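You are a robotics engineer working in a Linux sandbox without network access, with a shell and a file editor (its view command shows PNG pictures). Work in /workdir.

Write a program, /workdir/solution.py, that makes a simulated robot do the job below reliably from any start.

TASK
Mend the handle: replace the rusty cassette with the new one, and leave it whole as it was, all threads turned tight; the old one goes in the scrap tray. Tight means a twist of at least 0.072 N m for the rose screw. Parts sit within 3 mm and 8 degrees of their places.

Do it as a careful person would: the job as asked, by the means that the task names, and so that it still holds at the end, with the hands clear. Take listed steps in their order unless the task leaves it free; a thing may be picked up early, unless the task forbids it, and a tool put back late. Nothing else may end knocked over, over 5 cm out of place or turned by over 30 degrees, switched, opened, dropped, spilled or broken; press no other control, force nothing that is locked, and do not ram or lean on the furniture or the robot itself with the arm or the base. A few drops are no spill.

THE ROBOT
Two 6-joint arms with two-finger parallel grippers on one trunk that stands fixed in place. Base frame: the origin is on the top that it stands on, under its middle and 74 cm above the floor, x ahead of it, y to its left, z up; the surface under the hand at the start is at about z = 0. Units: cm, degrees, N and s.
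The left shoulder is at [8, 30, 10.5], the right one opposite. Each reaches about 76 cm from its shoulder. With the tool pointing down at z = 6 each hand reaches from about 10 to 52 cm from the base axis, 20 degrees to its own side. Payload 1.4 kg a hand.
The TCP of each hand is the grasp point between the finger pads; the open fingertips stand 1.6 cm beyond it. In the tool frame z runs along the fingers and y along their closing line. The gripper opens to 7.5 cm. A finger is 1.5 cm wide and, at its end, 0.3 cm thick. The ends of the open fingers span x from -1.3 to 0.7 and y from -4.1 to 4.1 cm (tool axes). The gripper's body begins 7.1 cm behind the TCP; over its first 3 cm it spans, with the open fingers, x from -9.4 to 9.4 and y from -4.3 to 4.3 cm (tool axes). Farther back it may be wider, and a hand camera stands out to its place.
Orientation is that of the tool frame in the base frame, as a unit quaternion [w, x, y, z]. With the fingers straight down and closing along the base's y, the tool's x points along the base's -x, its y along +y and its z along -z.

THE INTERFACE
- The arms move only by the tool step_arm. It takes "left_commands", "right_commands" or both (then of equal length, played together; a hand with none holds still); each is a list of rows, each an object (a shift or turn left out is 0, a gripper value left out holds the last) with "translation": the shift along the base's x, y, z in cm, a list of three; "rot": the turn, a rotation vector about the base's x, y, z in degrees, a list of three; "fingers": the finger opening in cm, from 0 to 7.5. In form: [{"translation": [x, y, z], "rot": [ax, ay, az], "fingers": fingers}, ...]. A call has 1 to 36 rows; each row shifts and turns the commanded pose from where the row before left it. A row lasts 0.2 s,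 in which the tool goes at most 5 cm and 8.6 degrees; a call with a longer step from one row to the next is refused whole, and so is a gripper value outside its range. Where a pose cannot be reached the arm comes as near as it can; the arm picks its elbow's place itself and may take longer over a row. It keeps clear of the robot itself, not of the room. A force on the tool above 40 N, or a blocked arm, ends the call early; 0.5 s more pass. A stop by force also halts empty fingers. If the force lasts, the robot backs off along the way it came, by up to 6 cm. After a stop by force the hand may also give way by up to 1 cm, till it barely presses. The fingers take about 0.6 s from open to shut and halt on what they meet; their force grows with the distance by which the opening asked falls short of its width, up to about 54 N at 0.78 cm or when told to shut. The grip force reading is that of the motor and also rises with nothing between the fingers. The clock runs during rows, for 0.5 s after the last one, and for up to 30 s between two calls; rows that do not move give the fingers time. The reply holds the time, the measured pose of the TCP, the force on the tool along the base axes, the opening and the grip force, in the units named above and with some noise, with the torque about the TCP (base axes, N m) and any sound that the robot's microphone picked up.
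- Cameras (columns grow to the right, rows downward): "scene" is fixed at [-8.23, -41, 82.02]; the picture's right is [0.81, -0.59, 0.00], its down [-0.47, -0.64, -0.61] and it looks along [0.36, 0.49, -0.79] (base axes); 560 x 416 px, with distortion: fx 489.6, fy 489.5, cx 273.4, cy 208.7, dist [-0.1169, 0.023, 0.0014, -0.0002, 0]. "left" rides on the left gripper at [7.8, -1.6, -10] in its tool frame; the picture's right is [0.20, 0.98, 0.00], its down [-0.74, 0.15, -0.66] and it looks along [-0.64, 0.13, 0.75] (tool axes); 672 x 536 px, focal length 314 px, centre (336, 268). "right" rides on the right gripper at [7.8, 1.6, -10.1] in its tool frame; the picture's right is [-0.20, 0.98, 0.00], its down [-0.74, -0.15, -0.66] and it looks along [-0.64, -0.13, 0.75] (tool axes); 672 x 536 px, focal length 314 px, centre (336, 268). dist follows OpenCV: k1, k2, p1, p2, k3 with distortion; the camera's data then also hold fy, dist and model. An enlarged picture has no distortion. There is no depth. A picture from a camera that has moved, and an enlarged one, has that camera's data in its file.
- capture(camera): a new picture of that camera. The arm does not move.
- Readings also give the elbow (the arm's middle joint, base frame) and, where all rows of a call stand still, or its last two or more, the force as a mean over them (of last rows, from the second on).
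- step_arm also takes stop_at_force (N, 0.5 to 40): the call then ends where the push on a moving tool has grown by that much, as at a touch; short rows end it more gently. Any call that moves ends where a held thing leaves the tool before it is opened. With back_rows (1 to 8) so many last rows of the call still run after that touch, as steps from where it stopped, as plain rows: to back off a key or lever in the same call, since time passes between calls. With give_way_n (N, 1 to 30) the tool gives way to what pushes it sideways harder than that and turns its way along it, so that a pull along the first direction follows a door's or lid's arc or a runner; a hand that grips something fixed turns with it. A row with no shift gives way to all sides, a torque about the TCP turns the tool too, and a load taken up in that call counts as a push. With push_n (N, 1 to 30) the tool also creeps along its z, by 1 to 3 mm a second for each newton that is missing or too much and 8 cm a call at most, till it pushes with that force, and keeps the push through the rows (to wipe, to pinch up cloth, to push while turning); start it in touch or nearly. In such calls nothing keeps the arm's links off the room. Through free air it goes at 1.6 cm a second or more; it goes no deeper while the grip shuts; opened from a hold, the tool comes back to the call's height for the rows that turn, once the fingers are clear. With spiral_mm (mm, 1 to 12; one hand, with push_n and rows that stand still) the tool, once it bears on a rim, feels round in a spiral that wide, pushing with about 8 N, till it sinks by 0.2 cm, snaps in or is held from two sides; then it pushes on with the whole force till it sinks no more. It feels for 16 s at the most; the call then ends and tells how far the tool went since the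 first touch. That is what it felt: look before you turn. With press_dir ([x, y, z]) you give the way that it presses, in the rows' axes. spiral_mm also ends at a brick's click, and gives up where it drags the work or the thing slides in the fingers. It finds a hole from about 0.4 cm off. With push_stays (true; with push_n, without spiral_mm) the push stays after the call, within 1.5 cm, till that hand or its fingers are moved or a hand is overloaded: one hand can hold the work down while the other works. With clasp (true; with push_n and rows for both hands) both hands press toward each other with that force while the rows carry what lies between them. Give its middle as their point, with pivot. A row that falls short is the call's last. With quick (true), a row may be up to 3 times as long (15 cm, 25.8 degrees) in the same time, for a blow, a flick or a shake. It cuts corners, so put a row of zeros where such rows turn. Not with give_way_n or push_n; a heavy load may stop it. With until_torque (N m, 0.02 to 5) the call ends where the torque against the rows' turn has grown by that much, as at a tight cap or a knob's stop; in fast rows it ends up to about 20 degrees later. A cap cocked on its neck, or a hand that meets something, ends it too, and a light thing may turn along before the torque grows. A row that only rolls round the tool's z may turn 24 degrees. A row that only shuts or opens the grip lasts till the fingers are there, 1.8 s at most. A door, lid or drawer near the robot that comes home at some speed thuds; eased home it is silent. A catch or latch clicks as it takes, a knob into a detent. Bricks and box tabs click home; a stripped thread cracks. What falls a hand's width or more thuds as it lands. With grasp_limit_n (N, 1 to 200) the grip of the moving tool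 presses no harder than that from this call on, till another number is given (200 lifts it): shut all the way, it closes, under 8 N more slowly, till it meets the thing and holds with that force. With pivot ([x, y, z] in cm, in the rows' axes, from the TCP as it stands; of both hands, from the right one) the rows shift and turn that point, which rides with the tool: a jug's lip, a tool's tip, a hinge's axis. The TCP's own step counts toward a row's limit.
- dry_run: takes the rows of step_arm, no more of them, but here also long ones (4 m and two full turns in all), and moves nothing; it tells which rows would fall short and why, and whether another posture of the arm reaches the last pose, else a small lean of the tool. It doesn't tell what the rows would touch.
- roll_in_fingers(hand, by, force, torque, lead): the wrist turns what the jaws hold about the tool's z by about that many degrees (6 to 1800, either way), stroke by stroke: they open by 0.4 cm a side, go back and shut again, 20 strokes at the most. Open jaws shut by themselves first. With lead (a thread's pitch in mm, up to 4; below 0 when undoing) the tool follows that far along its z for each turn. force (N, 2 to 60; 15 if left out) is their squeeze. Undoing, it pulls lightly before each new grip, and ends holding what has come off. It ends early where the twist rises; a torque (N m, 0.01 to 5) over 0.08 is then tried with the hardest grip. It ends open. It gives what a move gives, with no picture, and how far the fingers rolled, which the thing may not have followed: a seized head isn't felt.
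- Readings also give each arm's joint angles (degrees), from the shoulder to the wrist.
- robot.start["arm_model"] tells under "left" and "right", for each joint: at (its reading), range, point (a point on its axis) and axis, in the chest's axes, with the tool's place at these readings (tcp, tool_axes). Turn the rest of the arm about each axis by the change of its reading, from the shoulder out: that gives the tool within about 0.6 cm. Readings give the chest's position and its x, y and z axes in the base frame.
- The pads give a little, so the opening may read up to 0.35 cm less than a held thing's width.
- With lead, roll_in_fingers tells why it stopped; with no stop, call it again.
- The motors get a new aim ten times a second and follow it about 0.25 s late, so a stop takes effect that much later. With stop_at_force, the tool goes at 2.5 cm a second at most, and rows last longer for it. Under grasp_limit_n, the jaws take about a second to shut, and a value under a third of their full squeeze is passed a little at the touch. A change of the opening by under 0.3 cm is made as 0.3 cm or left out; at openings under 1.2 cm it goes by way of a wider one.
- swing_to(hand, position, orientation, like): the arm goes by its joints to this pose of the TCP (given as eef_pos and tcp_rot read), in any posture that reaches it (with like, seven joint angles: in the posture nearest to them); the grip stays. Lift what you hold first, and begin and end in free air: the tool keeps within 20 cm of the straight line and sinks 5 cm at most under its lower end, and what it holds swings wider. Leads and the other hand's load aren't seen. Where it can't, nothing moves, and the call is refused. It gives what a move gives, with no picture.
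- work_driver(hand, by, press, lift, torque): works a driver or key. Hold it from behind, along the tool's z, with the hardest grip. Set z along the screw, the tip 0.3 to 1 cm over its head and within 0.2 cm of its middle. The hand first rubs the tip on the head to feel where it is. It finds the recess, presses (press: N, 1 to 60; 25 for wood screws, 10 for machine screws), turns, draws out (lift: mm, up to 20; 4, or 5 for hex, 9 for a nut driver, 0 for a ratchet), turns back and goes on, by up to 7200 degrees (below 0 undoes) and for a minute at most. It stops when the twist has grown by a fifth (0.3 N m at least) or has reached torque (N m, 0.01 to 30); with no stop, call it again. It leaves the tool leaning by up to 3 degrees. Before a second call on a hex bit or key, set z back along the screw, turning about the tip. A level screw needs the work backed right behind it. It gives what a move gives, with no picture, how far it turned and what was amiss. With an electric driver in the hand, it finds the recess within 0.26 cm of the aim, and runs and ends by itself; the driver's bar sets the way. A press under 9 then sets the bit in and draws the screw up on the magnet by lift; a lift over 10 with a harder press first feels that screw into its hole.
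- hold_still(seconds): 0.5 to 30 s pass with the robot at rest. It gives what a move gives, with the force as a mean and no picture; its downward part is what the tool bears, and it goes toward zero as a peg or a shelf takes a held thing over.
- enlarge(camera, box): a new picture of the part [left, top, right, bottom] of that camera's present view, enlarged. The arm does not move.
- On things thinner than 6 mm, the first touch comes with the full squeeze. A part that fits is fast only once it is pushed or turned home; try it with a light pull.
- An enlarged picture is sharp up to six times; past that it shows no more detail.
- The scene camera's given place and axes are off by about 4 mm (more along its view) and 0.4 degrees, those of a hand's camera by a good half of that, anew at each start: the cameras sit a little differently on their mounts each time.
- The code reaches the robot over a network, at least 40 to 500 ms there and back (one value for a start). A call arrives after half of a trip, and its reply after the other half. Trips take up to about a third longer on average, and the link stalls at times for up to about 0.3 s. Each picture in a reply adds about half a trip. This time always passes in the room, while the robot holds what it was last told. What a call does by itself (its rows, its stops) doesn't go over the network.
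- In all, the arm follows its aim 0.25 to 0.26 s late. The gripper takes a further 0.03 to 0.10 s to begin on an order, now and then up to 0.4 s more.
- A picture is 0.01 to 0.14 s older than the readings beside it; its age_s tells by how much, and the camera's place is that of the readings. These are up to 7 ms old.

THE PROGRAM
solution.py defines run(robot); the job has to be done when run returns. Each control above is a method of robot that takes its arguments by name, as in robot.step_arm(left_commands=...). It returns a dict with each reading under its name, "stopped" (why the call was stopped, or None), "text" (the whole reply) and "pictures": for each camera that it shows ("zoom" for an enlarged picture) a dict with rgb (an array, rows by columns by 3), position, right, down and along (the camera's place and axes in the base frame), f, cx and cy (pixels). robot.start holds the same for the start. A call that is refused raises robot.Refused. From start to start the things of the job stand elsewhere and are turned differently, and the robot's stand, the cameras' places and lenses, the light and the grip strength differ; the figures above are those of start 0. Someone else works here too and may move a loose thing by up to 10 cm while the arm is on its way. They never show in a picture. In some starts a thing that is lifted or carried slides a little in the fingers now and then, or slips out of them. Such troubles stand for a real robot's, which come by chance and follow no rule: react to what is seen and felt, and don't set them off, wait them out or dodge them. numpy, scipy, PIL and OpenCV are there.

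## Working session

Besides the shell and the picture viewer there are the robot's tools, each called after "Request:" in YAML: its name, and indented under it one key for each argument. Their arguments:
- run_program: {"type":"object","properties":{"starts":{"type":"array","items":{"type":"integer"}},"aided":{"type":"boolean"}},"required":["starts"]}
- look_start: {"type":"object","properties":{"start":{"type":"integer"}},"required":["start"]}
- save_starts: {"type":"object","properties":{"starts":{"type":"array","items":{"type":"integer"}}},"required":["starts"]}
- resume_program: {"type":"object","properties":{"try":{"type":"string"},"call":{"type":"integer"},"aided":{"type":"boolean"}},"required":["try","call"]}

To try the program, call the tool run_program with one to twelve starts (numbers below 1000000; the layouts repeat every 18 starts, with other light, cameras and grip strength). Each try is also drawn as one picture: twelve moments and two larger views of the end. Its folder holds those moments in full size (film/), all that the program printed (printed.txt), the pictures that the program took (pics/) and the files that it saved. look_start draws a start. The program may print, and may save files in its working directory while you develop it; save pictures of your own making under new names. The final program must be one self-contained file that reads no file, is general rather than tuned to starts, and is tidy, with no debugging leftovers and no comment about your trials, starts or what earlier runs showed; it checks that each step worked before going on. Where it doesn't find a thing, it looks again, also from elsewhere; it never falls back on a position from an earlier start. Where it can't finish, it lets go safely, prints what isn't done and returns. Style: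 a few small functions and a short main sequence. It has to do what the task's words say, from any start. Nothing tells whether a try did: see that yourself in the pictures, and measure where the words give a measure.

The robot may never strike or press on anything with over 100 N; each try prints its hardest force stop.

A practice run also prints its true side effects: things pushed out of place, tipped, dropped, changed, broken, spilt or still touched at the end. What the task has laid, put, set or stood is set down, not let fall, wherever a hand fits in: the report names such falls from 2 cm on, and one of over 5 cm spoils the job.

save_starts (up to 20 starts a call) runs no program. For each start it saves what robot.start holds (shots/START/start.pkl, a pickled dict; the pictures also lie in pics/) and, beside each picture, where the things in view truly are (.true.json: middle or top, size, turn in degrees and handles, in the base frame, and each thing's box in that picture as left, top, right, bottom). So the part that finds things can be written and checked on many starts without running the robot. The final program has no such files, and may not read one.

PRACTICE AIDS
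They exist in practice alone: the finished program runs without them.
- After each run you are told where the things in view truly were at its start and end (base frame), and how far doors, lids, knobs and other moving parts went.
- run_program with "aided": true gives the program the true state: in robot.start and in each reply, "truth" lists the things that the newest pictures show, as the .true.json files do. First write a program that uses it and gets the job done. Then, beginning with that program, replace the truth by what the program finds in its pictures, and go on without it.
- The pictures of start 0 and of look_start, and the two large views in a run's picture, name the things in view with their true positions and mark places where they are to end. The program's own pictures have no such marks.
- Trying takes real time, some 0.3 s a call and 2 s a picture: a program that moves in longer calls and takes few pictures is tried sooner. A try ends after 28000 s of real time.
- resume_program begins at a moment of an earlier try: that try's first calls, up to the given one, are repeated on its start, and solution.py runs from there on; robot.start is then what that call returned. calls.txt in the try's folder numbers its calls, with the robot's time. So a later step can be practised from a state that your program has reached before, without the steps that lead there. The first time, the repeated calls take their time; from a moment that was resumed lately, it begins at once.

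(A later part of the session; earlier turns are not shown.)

View /workdir/tmp/a.png

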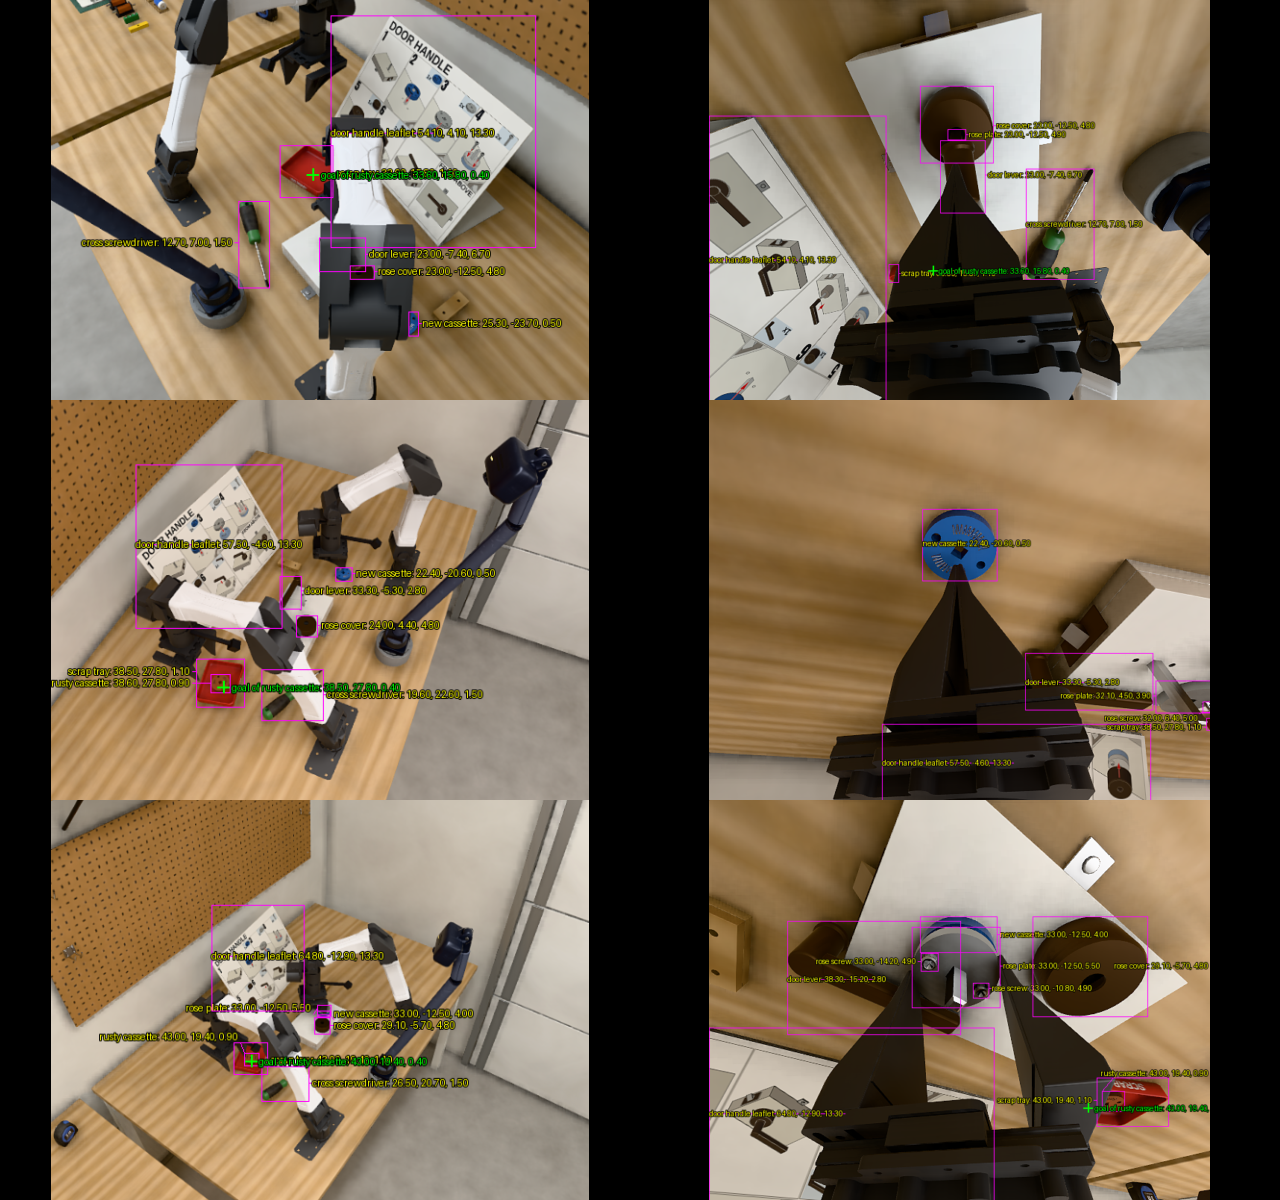

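```bash
cd /workdir; cat build.sh; wc -l src/* *.py; cat src/1_geo.py src/2_see.py
```

```text
if [ "$1" = final ]; then cat src/[1-4]_*.py | grep -v '#DEV$' > solution.py; else cat src/[1-4]_*.py src/dev.py $@ > solution.py; fi
python3 -m py_compile solution.py
   106 src/1_geo.py
   152 src/2_see.py
   251 src/3_hand.py
   371 src/4_job.py
    61 src/dev.py
   127 arm.py
    17 cal1.py
    33 cal2.py
    36 cal3.py
    14 dv.py
    17 exp1.py
    10 exp2.py
    25 exp3.py
    22 exp4.py
    12 exp5.py
    11 exp6.py
    25 exp7.py
    20 exp8.py
    50 fake.py
    24 kin.py
    45 lib.py
    13 mont.py
    18 off.py
     1 r.py
   967 solution.py
    26 stub.py
     8 t.py
    83 vis.py
    33 x1.py
  2578 total
"""Replace the rusty spring cassette of a door handle.

Lever and cover are pulled off, the screws are undone with the fingertips and travel in the rose
plate, the cassettes are swapped, and all is put back. Units are cm, degrees and N. Poses are 4x4
matrices in the door's frame: the base's axes, with the origin on the table under the spindle.
"""
from dataclasses import dataclass
from itertools import groupby

import cv2
import numpy as np
from numpy.linalg import inv, norm
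from scipy import ndimage
from scipy.optimize import least_squares
from scipy.spatial.transform import Rotation

DOOR_TOP, PLATE_TOP, SPINDLE_TOP = 3.5, 5.3, 8.5
DOOR = np.array([[-7, -6, DOOR_TOP], [7, -6, DOOR_TOP], [7, 15, DOOR_TOP], [-7, 15, DOOR_TOP]])
SCREWS = (1.8, -1.8)        # their places along y
PITCH, THREAD = .08, 6.6    # a screw's rise a turn, and its turns from tight to loose
TIP = 1.6                   # from the TCP to the fingertips
TIGHT = 0.072               # N m


class Failed(Exception):
    """A step did not work."""


# ---------------------------------------------------------------- geometry

def rot(vector):
    return cv2.Rodrigues(np.radians(np.asarray(vector, float)))[0]


def rotvec(R):
    return np.degrees(cv2.Rodrigues(R)[0].ravel())


def pose(p=(0, 0, 0), R=np.eye(3)):
    T = np.eye(4)
    T[:3, :3], T[:3, 3] = R, p
    return T


def flat(x, y, z, yaw=0):
    return pose([x, y, z], rot([0, 0, yaw]))


def nudge(x):
    return pose(x[:3], rot(x[3:6]))


def about(point, vector):
    R = rot(vector)
    return pose(point - R @ point, R)


def raised(T, dz):
    return pose([0, 0, dz]) @ T


def down(yaw, lean=0):
    """Fingers down, the camera looking toward yaw, and the fingers leaning that way."""
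    return rot([0, 0, yaw]) @ rot([0, -lean, 0]) @ np.diag([-1.0, 1, -1])


def apply(T, points):
    return np.asarray(points, float) @ T[:3, :3].T + T[:3, 3]


def unit(v):
    return v / np.maximum(norm(v, axis=-1, keepdims=True), 1e-9)


def wrap(angle, period=360):
    return (angle + period / 2) % period - period / 2


def heading(v):
    return np.degrees(np.arctan2(v[1], v[0]))


def yaw_of(T):
    return heading(T[:, 1]) - 90


def tilt_of(T):
    return np.degrees(np.arccos(np.clip(T[2, 2], -1, 1)))


def grid(*axes):
    return np.stack(np.meshgrid(*axes, indexing="ij"), -1).reshape(-1, len(axes))


def circle(radius, z, y=0, count=48):
    """Points of a level circle, and its direction at each."""
    a = np.arange(count) * 2 * np.pi / count
    return np.c_[radius * np.cos(a), y + radius * np.sin(a), z + 0 * a], np.c_[-np.sin(a), np.cos(a), 0 * a]


def outside(points, x0, x1, y0, y1):
    """How far the points lie outside a rectangle, seen from above."""
    x, y = points[..., 0], points[..., 1]
    return np.hypot(x - np.clip(x, x0, x1), y - np.clip(y, y0, y1))


# ---------------------------------------------------------------- pictures

class View:
    """A picture with its camera's pose T; log holds the colours' logarithms."""

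    def __init__(self, picture):
        u, _, vt = np.linalg.svd(np.transpose([picture["right"], picture["down"], picture["along"]]))
        self.T = pose(picture["position"], u @ vt)
        self.f, self.centre = picture["f"], np.array([picture["cx"], picture["cy"]]) - .5
        rgb = np.ascontiguousarray(picture["rgb"])
        if picture.get("dist") is not None:
            K = np.array([[self.f, 0, self.centre[0]], [0, picture["fy"], self.centre[1]], [0, 0, 1]])
            rgb = cv2.undistort(rgb, K, np.array(picture["dist"], float))
        self.size = np.array(rgb.shape[1::-1])
        self.log = np.log(rgb.astype(np.float32) + 8)

    def project(self, points, camera=None):
        c = apply(inv(self.T if camera is None else camera), points)
        return self.centre + self.f * c[..., :2] / np.maximum(c[..., 2:], .5)

    def rays(self, pixels):
        xy = (np.asarray(pixels, float) - self.centre) / self.f
        return np.concatenate([xy, np.ones_like(xy[..., :1])], -1)

    def hit(self, pixels, z, camera=None):
        """Where the pixels' rays meet the plane at height z."""
        T = self.T if camera is None else camera
        rays = self.rays(pixels) @ T[:3, :3].T
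        return T[:3, 3] + rays * (z - T[2, 3]) / rays[..., 2:]

    def shows(self, pixels, margin=3):
        return np.all((pixels > margin) & (pixels < self.size - 1 - margin), axis=-1)

    def scale(self, point):
        """Pixels a cm at the point."""
        return self.f / max(apply(inv(self.T), point)[2], 1)

    def blurred(self, sigma):
        return cv2.GaussianBlur(self.log, (0, 0), sigma)


def sample(image, pixels):
    pixels = pixels.astype(np.float32)
    return cv2.remap(image, pixels[..., 0], pixels[..., 1], cv2.INTER_LINEAR, borderMode=cv2.BORDER_REPLICATE)


def placed(points, places):
    """The points at each of the places (x, y, yaw)."""
    turned = (points[:, 0] + 1j * points[:, 1]) * np.exp(1j * np.radians(places[:, 2:]))
    return np.stack([turned.real + places[:, :1], turned.imag + places[:, 1:2], 0 * turned.real + points[:, 2]], -1)


def mean_at(view, image, points, places, unseen):
    """For each place, the image's mean over the points."""
    pixels = view.project(placed(points, places))
    return np.where(view.shows(pixels), sample(image, pixels), unseen).mean(1)


def match_door(view, places):
    """The place that best shows a white slab with a dark brown handle on it and none round it."""
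    image = view.blurred(1)
    pale, light = image[..., 2] - image[..., 0], image[..., 1]
    bright = light > np.percentile(light, 60) - .7
    wood, white = np.percentile(pale[bright], [20, 97])
    slab = np.clip((pale - wood) / (white - wood) * 3 - 1, 0, 1).astype(np.float32) * bright
    brown = (~bright & (pale < (wood + white) / 2)).astype(np.float32)
    table = (1 - slab) * np.where(bright, 1, .5).astype(np.float32)
    points = grid(np.arange(-8, 8.1, 2), np.linspace(-7, 16, 12), [DOOR_TOP])
    within = outside(points, -7, 7, -6, 15) == 0
    handle = np.r_[grid([-1.5, 0, 1.5], [-1.5, 0, 1.5], [6.1]), grid([0], np.arange(11), [9.8])]
    score = (mean_at(view, slab, points[within], places, .4) + mean_at(view, table, points[~within], places, .5)
             + .7 * mean_at(view, brown, handle, places, .2))
    x, y, yaw = places[score.argmax()]
    return flat(x, y, 0, yaw)


def door_edges(view, reach):
    """The edges of the door's top, each as (number, two rays through it, its doubt in pixels)."""
    image = view.blurred(.8)
    pixels = view.project(grid(np.linspace(-5, 5, 15), np.linspace(-4, 13, 21), [DOOR_TOP]))
    pixels = pixels[view.shows(pixels)]
    if len(pixels) < 10:
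        return []
    colours = sample(image, pixels[None])[0]
    white = np.median(colours[colours[:, 2] >= np.percentile(colours[:, 2], 90) - .2], axis=0)
    edges = []
    for k in range(4):
        a, b = DOOR[k], DOOR[(k + 1) % 4]
        points = np.linspace(a, b, 100)[2:-2]
        points = points[view.shows(view.project(points), -reach / 2)]
        pixels = view.project(points)
        if len(points) < 12 or norm(pixels[-1] - pixels[0]) < 30:
            continue
        normal = unit(pixels[-1] - pixels[0])[::-1] * [1, -1]
        normal *= np.sign(normal @ (view.project(points[0] + np.cross(b - a, [0, 0, .01])) - pixels[0]))
        face = np.mean((view.project(points - [0, 0, DOOR_TOP]) - pixels) @ normal)
        found = white_edge(view, image, white, pixels[0], pixels[-1], normal, reach, face > 4)
        if found is not None:
            edges.append((k, unit(view.rays(found)), .3 if face < 0 else 3 if face < 5 else .6))
    return edges


def white_edge(view, image, white, start, end, normal, reach, innermost):
    """Two pixels on the straight line near start-end at which the white ends, or None."""
    count = int(norm(end - start) / 3)
    base, offsets, each = np.linspace(start, end, count), np.arange(-reach - 6, reach + 7), np.arange(count)
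    pixels = base[:, None] + offsets[:, None] * normal
    profile = sample(image, pixels)
    drop = -np.gradient(profile[..., 1:].mean(-1), axis=1)
    inner, outer = np.roll(profile, 3, 1), np.roll(profile, -4, 1)
    votes = (np.clip(drop / .03, 0, 1) * view.shows(pixels) * (outer[..., 0] > inner[..., 0] - .8)
             * (abs(inner[..., 2] - inner[..., 0] - white[2] + white[0]) < .13) * (inner[..., 2] > white[2] - .6))
    ends = grid(*[np.arange(2 * reach + 1) + 6] * 2)
    lines = np.rint(np.linspace(ends[:, 0], ends[:, 1], count).T).astype(int)
    score = (votes * (1 + drop))[each, lines].sum(1)
    best, rivals = score.argmax(), score * np.all(ends < ends[score.argmax()] - 3, axis=1)
    if innermost and rivals.max() > score[best] / 2:
        best = rivals.argmax()
    near = lines[best][:, None] + np.arange(-2, 3)
    peak = near[each, drop[each[:, None], near].argmax(1)]
    before, at, after = (drop[each, peak + i] for i in (-1, 0, 1))
    offset = offsets[peak] + (before - after) / 2 / np.minimum(before - 2 * at + after, -1e-6)
    good = (votes[each, peak] > .4) & (at >= before) & (at >= after)
    for tolerance in (1.5, 1, .7, .7):
        if good.sum() < max(10, count / 6):
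            return None
        line = np.polyfit(each[good], offset[good], 1)
        good &= abs(np.polyval(line, each) - offset) < tolerance
    along = each[good].mean() + each[good].std() * np.array([-1, 1])
    return start + np.outer(along / (count - 1), end - start) + np.outer(np.polyval(line, along), normal)


def edge_misfit(camera, edges):
    return np.concatenate([rays @ camera[:3, :3].T @ unit(np.cross(DOOR[k] - camera[:3, 3], DOOR[(k + 1) % 4] - DOOR[k]))
                           * 314 / doubt for k, rays, doubt in edges])


def fingertip(view):
    """The pixel of the near corner of the dark finger in an enlarged picture, or None."""
    red = view.blurred(1.5)[..., 0]
    finger, ground = np.percentile(red, [8, 60])
    labels, _ = ndimage.label(red < .35 * finger + .65 * ground)
    if not labels[-1].any():
        return None
    rows, columns = np.nonzero(labels == np.bincount(labels[-1][labels[-1] > 0]).argmax())
    points = view.hit(np.c_[columns, rows], TIP, view.mount)
    front = points[:, 0].max()
    if not .3 < np.ptp(points[points[:, 0] > front - .4, 1]) < .65:
        return None
    return view.project([front, points[points[:, 0] > front - .06, 1].mean(), TIP], view.mount)
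```

```bash
cd /workdir; cat src/3_hand.py; cat src/dev.py; cat stub.py
```

```text
# ---------------------------------------------------------------- the arms

JOINTS = [0, 1, 3, 4, 5, 6]
# How far the readings may be off: joints, camera mount, base, sag and wrist, which last, and the
# play of the tool's pose, which changes with the posture.
DOUBT = np.r_[1, .7, 1.2, 3, 3, 4, [.17] * 3, [.2] * 3, 1, 1, .7, .5, [.3] * 3, [.06] * 3, [.2] * 3]
MOUNT, PLAY = slice(6, 12), slice(19, 25)
TRAVEL = 13.6               # at this height of the TCP, hand and load clear everything


class Hand:
    """One arm, which learns from its camera how far its readings are from the truth."""

    def __init__(self, robot, side):
        self.robot, self.side = robot, side
        model, chest = robot.start["arm_model"][side], np.array(robot.start["chest position"])
        self.axis, self.point, self.zero, self.range = (
            np.array(model[key])[JOINTS] for key in ("axis", "point", "at", "range"))
        self.point = self.point + chest
        axes = Rotation.from_matrix(np.transpose(model["tool_axes"])).as_matrix()
        self.rest = pose(model["tcp"] + chest, axes)
        self.origin = np.zeros(3)
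        self.error, self.cov, self.learnt_at = np.zeros(len(DOUBT)), np.diag(DOUBT ** 2), np.zeros(6)
        self.heard = ""
        self.take(robot.start)
        self.aim = self.home = self.read
        self.wide = self.view(robot.start["pictures"][side])

    def take(self, reply):
        w, x, y, z = reply[self.side + "_tcp_rot"]
        self.read = pose(reply[self.side + "_eef_pos"], Rotation.from_quat([x, y, z, w]).as_matrix())
        self.q = np.array(reply[self.side + "_joint angles"])[JOINTS]
        self.width = reply[self.side + "_grip_width"]
        self.force = np.array(reply.get(self.side + "_mean force", reply[self.side + "_force"]))
        self.twist = reply[self.side + "_moment"][2]
        self.heard += str(reply.get("heard", ""))
        self.stopped = reply.get("stopped")
        self.reply = reply  #DEV

    def chain(self, q):
        """The tool's pose at these joint angles, and each joint's axis and place."""
        T, axes, points = np.eye(4), [], []
        for axis, point, turn in zip(self.axis, self.point, q - self.zero):
            axes.append(T[:3, :3] @ axis)
            points.append(apply(T, point))
            T = T @ about(point, axis * turn)
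        return T @ self.rest, np.array(axes), np.array(points)

    def joints(self, read):
        """The joint angles for a pose, or None."""
        q, azimuth = self.zero.copy(), heading(read[:3, 3] - self.point[0])
        q[0], q[5] = azimuth * self.axis[0, 2], wrap(yaw_of(read) - azimuth) * self.axis[5, 2]
        for _ in range(12):
            T, axes, points = self.chain(q)
            miss = np.r_[read[:3, 3] - T[:3, 3], rotvec(read[:3, :3] @ T[:3, :3].T)]
            if abs(miss).max() < .01:
                return q
            J = np.r_[np.radians(np.cross(axes, T[:3, 3] - points)).T, axes.T]
            step = np.linalg.solve(J.T @ J + 1e-6 * np.eye(6), J.T @ miss)
            q = q + step * min(1, 25 / abs(step).max())
        return None

    def fading(self, q):
        keep = np.ones(len(DOUBT))
        keep[PLAY] = np.exp(-norm((q - self.learnt_at) * [1, 1, 1, 1, 1, .2]) / 15)
        return keep

    def true(self, read, q, error=None):
        """Where the tool truly is when it reads so."""
        e = self.error * self.fading(q) if error is None else error
        _, axes, points = self.chain(q)
        turns = e[:6].copy()
        turns[1] += e[15] * (norm(points[3, :2] - points[0, :2]) / 35 - 1)
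        T = pose(e[12:15] - self.origin)
        for axis, point, turn in zip(axes, points, turns):
            T = T @ about(point, axis * turn)
        T = T @ pose(e[16:19] @ [axes[4], np.cross(axes[5], axes[4]), axes[5]]) @ read
        return pose(T[:3, 3] + e[19:22], rot(e[22:25]) @ T[:3, :3])

    @property
    def tool(self):
        return self.true(self.read, self.q)

    @property
    def base(self):
        return self.point[0] - self.origin

    def order(self, goal):
        """The reading at which the tool truly is at the goal, and its joint angles or None."""
        read, q = pose(self.origin) @ goal, self.q
        for _ in range(2):
            read = read @ inv(self.true(read, q)) @ goal
            q = self.joints(read)
            if q is None:
                return read, None
        return read @ inv(self.true(read, q)) @ goal, q

    def reaches(self, goal):
        q = self.order(goal)[1]
        return q is not None and q[2] > 20 and min((q - self.range[:, 0]).min(), (self.range[:, 1] - q).min()) > 2

    def effort(self, goal):
        """Grows with the reach and with the wrist's roll."""
        out = goal[:2, 3] - self.base[:2]
        return norm(out) / 2 + abs(wrap(yaw_of(goal) - heading(out))) / 15

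    def within_reach(self, goal):
        """The goal, leant outward as far as the arm needs that."""
        x, y = unit(goal[:2, 3] - self.base[:2])
        for lean in range(0, 46, 3):
            leant = about(goal[:3, 3], [lean * y, -lean * x, 0]) @ goal
            if self.reaches(leant):
                return leant
        raise Failed(f"the {self.side} hand cannot reach {goal[:3, 3].round(1)}")

    def hover(self, T, height):
        return self.within_reach(raised(T, height - T[2, 3]))

    # ---- moving

    def step(self, rows, **options):
        """Plays rows while the other hand holds its pose. Tells whether they ran to the end."""
        for i in range(0, len(rows), 36):
            commands = {side + "_commands": [{}] * len(rows[i:i + 36]) for side in ("left", "right")}
            commands[self.side + "_commands"] = rows[i:i + 36]
            reply = self.robot.step_arm(**commands, **options)
            self.take(reply)
            if self.stopped:
                print("   stop:", reply["stopped"][:80], self.tool[:3, 3])  #DEV
                self.aim = self.read
                return False
        return True

    def rows(self, goals, speed=2.5, turn=8.4):
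        """The rows that lead straight from goal to goal."""
        rows = []
        for goal in goals:
            read = self.order(goal)[0]
            rows += rows_between(self.aim, read, speed, turn)
            self.aim = read
        return rows

    def follow(self, goals, speed=2.5, **options):
        return self.step(self.rows(goals, speed) + [{}], **options)

    def travel(self, goal, fingers=None):
        """Up, across and down to the goal, leaning outward wherever the arm needs that."""
        goals = [self.within_reach(goal)]
        if norm((goal - self.tool)[:2, 3]) > 1.5 or abs(wrap(yaw_of(goal) - yaw_of(self.tool))) > 20:
            height = max(TRAVEL, goal[2, 3])
            a, b = (self.order(self.hover(T, height))[1] for T in (self.tool, goal))
            way = np.linspace(a, b, int(abs(b - a).max() / 24) + 2)
            goals = [self.hover(self.true(self.chain(q)[0], q), height) for q in way] + goals
        rows = self.rows(goals, 3)
        if fingers is not None:
            rows[len(rows) // 2]["fingers"] = fingers
        if not self.step(rows + [{}]):
            raise Failed(f"the {self.side} hand was stopped on its way")

    def move(self, goal, **options):
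        return self.follow([goal], **options)

    def settle(self, goal, within=.07):
        """In free air: takes out what the soft joints have left of the way to the goal."""
        read = self.order(goal)[0]
        rows = rows_between(self.aim, read)
        self.aim = read
        if norm(rows[0]["translation"]) > .03 or norm(rows[0]["rot"]) > .2:
            self.step(rows + [{}])
        for gain in (.9, .7, .6):
            shift, turn = read[:3, 3] - self.read[:3, 3], rotvec(read[:3, :3] @ self.read[:3, :3].T)
            if norm(shift) < within and norm(turn) < .7:
                break
            self.step(rows_between(pose(), nudge(gain * np.r_[shift, turn])) + [{}])

    def grip(self, opening):
        self.step([{"fingers": opening}, {}, {}])

    # ---- seeing

    def view(self, picture):
        view = View(picture)
        view.mount = inv(self.read) @ view.T
        view.T = self.camera(view)
        return view

    def camera(self, view):
        return self.tool @ view.mount @ nudge(self.error[MOUNT])

    def look(self):
        self.wide = self.view(self.robot.capture(camera=self.side)["pictures"][self.side])
        return self.wide

    def zoom(self, point, span):
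        """An enlarged picture of span cm round a point."""
        self.wide.T = self.camera(self.wide)
        size = self.wide.size
        half = size / 2 * np.clip(span * self.wide.scale(point) / size[1], 1 / 6, .9)
        middle = np.clip(self.wide.project(point), half, size - half)
        box = [int(round(edge)) for edge in np.r_[middle - half, middle + half]]
        return self.view(self.robot.enlarge(camera=self.side, box=box)["pictures"]["zoom"])

    def learn(self, view, misfit):
        """Kalman update of the arm's errors by misfit(tool, camera), unless that is implausible."""
        keep = self.fading(self.q)
        root = np.linalg.cholesky(self.cov * np.outer(keep, keep) + np.diag(DOUBT ** 2 * (1 - keep ** 2) + 1e-10))

        def residuals(z):
            error = self.error * keep + root @ z
            tool = self.true(self.read, self.q, error)
            return np.r_[misfit(tool, tool @ view.mount @ nudge(error[MOUNT])), z]

        fit = least_squares(residuals, np.zeros(len(DOUBT)), method="lm", ftol=1e-3)
        self.cost = fit.cost  #DEV
        if fit.cost > 14:
            return False
        self.error, self.learnt_at = self.error * keep + root @ fit.x, self.q
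        self.cov = root @ inv(fit.jac.T @ fit.jac) @ root.T
        view.T = self.camera(view)
        return True

    def sight_door(self, first=False):
        """Corrects the arm's errors by the door's edges. Tells whether enough of them were seen."""
        view = self.look()
        before = self.tool  #DEV
        if first:
            view.T = inv(match_door(view, grid(np.arange(-5, 5, .5), np.arange(-5, 5, .5), [-8, -4, 0, 4, 8]))) @ view.T
        edges = door_edges(view, 24 if first else 10)
        for kept in [edges] + [edges[:i] + edges[i + 1:] for i in range(len(edges))]:
            if len(kept) >= (3 if first else 2) and self.learn(view, lambda _, camera: edge_misfit(camera, kept)):
                print("   door", self.side, len(kept), "of", len(edges), round(self.cost, 1), self.tool[:3, 3] - before[:3, 3], rotvec(self.tool[:3, :3] @ before[:3, :3].T))  #DEV
                return True
        print("   door NOT SEEN", self.side, len(edges)); dump("nodoor", self, view)  #DEV
        return False

    def sight_tip(self, side):
        """Corrects the camera's place on the hand by one fingertip."""
        corner = np.array([.57, side * (self.width / 2 + .15), TIP])
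        view = self.zoom(apply(self.tool, corner), 0)
        pixel = fingertip(view)
        dump("tip", self, view)  #DEV
        return pixel is not None and self.learn(
            view, lambda tool, camera: (view.project(apply(tool, corner), camera) - pixel) / 2.5)


def rows_between(a, b, longest=4.5, widest=8.4):
    shift, turn = b[:3, 3] - a[:3, 3], rotvec(b[:3, :3] @ a[:3, :3].T)
    count = int(max(norm(shift) / longest, norm(turn) / widest)) + 1
    return [{"translation": (shift / count).tolist(), "rot": (turn / count).tolist()} for _ in range(count)]


import pickle, copy, time
np.set_printoptions(precision=2, suppress=True, linewidth=200)
DUMPS = [0]
TRUTH = {}
def dump(name, hand, view, **more):
    DUMPS[0] += 1
    v = dict(view.__dict__); v["log"] = cv2.imencode(".png", np.rint(np.exp(view.log) - 8).clip(0, 255).astype(np.uint8))[1]
    v = {k: x for k, x in v.items() if k in ("T", "f", "centre", "size", "log", "mount")}
    pickle.dump(dict(view=v, tool=hand.tool, side=hand.side, width=hand.width, origin=hand.origin, error=hand.error, truth=TRUTH.get("now"), **more), open(f"d{DUMPS[0]:03d}_{name}.pkl", "wb"))
class Spy:
    def __init__(s, robot): s.r = robot; s.start = pickle.load(open('/workdir/shots/5/start.pkl', 'rb')) if RESUME else robot.start; s.Refused = robot.Refused; s.n = 0; TRUTH["start"] = robot.start.get("truth")
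    def __getattr__(s, name):
        def call(**k):
            r = getattr(s.r, name)(**k); s.n += 1
            if "truth" in r and r.get("pictures"): TRUTH["now"] = r["truth"]; TRUTH.setdefault("last", {t["name"]: t for t in TRUTH["start"] or []}).update({t["name"]: t for t in r["truth"]})
            if r.get("heard"): print("   HEARD", r["heard"], "at", r.get("time_s"))
            if "time_s" in r: TRUTH["t"] = r["time_s"]
            TRUTH["n"] = s.n
            return r
        return call
def true_things(word):
    return [(t["centre"], t["yaw"], t.get("tilt")) for t in TRUTH.get("now") or [] if word in t["name"] and "centre" in t]
STATE = {}
NAMES = {"lever": "door lever", "cover": "rose cover", "plate": "rose plate"}
def spindle():
    c = [t for t in TRUTH["start"] if t["name"] == "rose cover"][0]["centre"]
    return np.array([c[0], c[1], 0])
def true_pose(name, truth=None):
    for t in truth or TRUTH.get("now") or []:
        if t["name"] == NAMES.get(name, name) and "centre" in t:
            T = flat(*(np.r_[t["centre"][:2], t["foot_top_z"][0]] - spindle()), t["yaw"] + (0 if name == "scrap tray" else 90))
            return T @ pose([0, -4.93, 0]) if name == "lever" else T
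RESUME = None   # (run folder, step)
def _checkpoints():
    depth, count = [0], [0]
    def wrap_(f):
        def g(job, *a, **k):
            if depth[0]: return f(job, *a, **k)
            count[0] += 1
            if RESUME and count[0] == 1:
                wides = {h.side: h.wide for h in job.hands}
                s = pickle.load(open(f"/workdir/runs/{RESUME[0]}/step{RESUME[1]:02d}.pkl", "rb"))
                for h, d in zip(job.hands, s["hands"]): h.__dict__.update(d)
                for p, T in zip(job.parts, s["parts"]): p.T = T
                job.__dict__.update(s["job"]); job.hand = None if s["hand"] is None else job.hands[s["hand"]]
                TRUTH.update(s["truth"]); job.robot.n = TRUTH["n"]
                for h in job.hands: h.wide = wides[h.side]
            if RESUME and count[0] < RESUME[1]: return
            pickle.dump(dict(hands=[{k: v for k, v in h.__dict__.items() if k not in ("robot", "reply")} | {"wide": None} for h in job.hands], parts=[p.T for p in job.parts], truth=TRUTH,
                job={k: v for k, v in job.__dict__.items() if k in ("tray", "held")}, hand=None if job.hand is None else job.hands.index(job.hand)), open(f"step{count[0]:02d}.pkl", "wb"))
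            print(f"=== STEP {count[0]} {f.__name__} after call {TRUTH.get('n')} t {TRUTH.get('t')}")
            depth[0] += 1
            try: return f(job, *a, **k)
            finally: depth[0] -= 1
        return g
    for n in ("survey", "bring", "undo", "tighten"): setattr(Job, n, wrap_(getattr(Job, n)))
if "OFFLINE" not in globals(): _checkpoints()
def screws(hand, note, pic=False):
    hand.zoom([0, 0, 5.5], 7)
    S = spindle()
    print(f"{note:14s}", [((np.array(t["centre"]) - S).round(2).tolist(), t["tilt"], t["foot_top_z"][0]) + ((t["yaw"],) if "screw" not in t["name"] or pic else ()) for t in TRUTH["now"] if t["name"] in ("rose screw", "rose plate", "new cassette")], hand.force)
def _same(T, E, period): return T @ flat(0, 0, 0, period * round(wrap(yaw_of(E) - yaw_of(T)) / period))
def _locate(self, part):
    wide = self.hand.look()
    T = true_pose(part.name)
    dump("wide", self.hand, wide, part=part.name, T=part.T, true=T)
    view = self.hand.zoom(apply(part.T, [0, part.bar / 4, part.height / 2]), 8 + part.bar / 2)
    dump("locate", self.hand, view, part=part.name, T=part.T, true=T)
    print("   locate", part.name, part.T[:3, 3], round(yaw_of(part.T)), None if T is None else (T[:3, 3], round(yaw_of(T))), true_things(NAMES.get(part.name, part.name)))
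    if T is not None and not near(T, part.T, part.period): print("   !!!! MOVED")
    if T is not None and not on_spindle(part.T): part.T = _same(T, part.T, part.period)
def _held(self, part):
    E = self.hand.tool @ self.held
    view = self.hand.zoom(apply(E, [0, part.bar / 4, part.height / 2]), 8 + part.bar / 2)
    T = true_pose(part.name)
    dump("held", self.hand, view, part=part.name, T=E, true=T)
    print("   held", part.name, E[:3, 3], round(yaw_of(E)), round(tilt_of(E)), None if T is None else (T[:3, 3], round(yaw_of(T))), true_things(NAMES.get(part.name, part.name)), self.hand.width)
    if T is not None and norm((T - E)[:3, 3]) > .35:
        print("   !!!! SLID")
        if norm((T - E)[:3, 3]) < 2: self.held = inv(self.hand.tool) @ _same(T, E, part.period)
def _find(self, part):
    for k in range(2):
        dump("scene", self.hand, View(self.robot.capture(camera="scene")["pictures"]["scene"]))
    part.T = true_pose(part.name, list(TRUTH["last"].values()))
    print("find", part.T)
def _tray(self): self.tray = true_pose("scrap tray", list(TRUTH["last"].values()))
Job.locate, Job.see_held, Job.find, Job.find_tray = _locate, _held, _find, _tray
```

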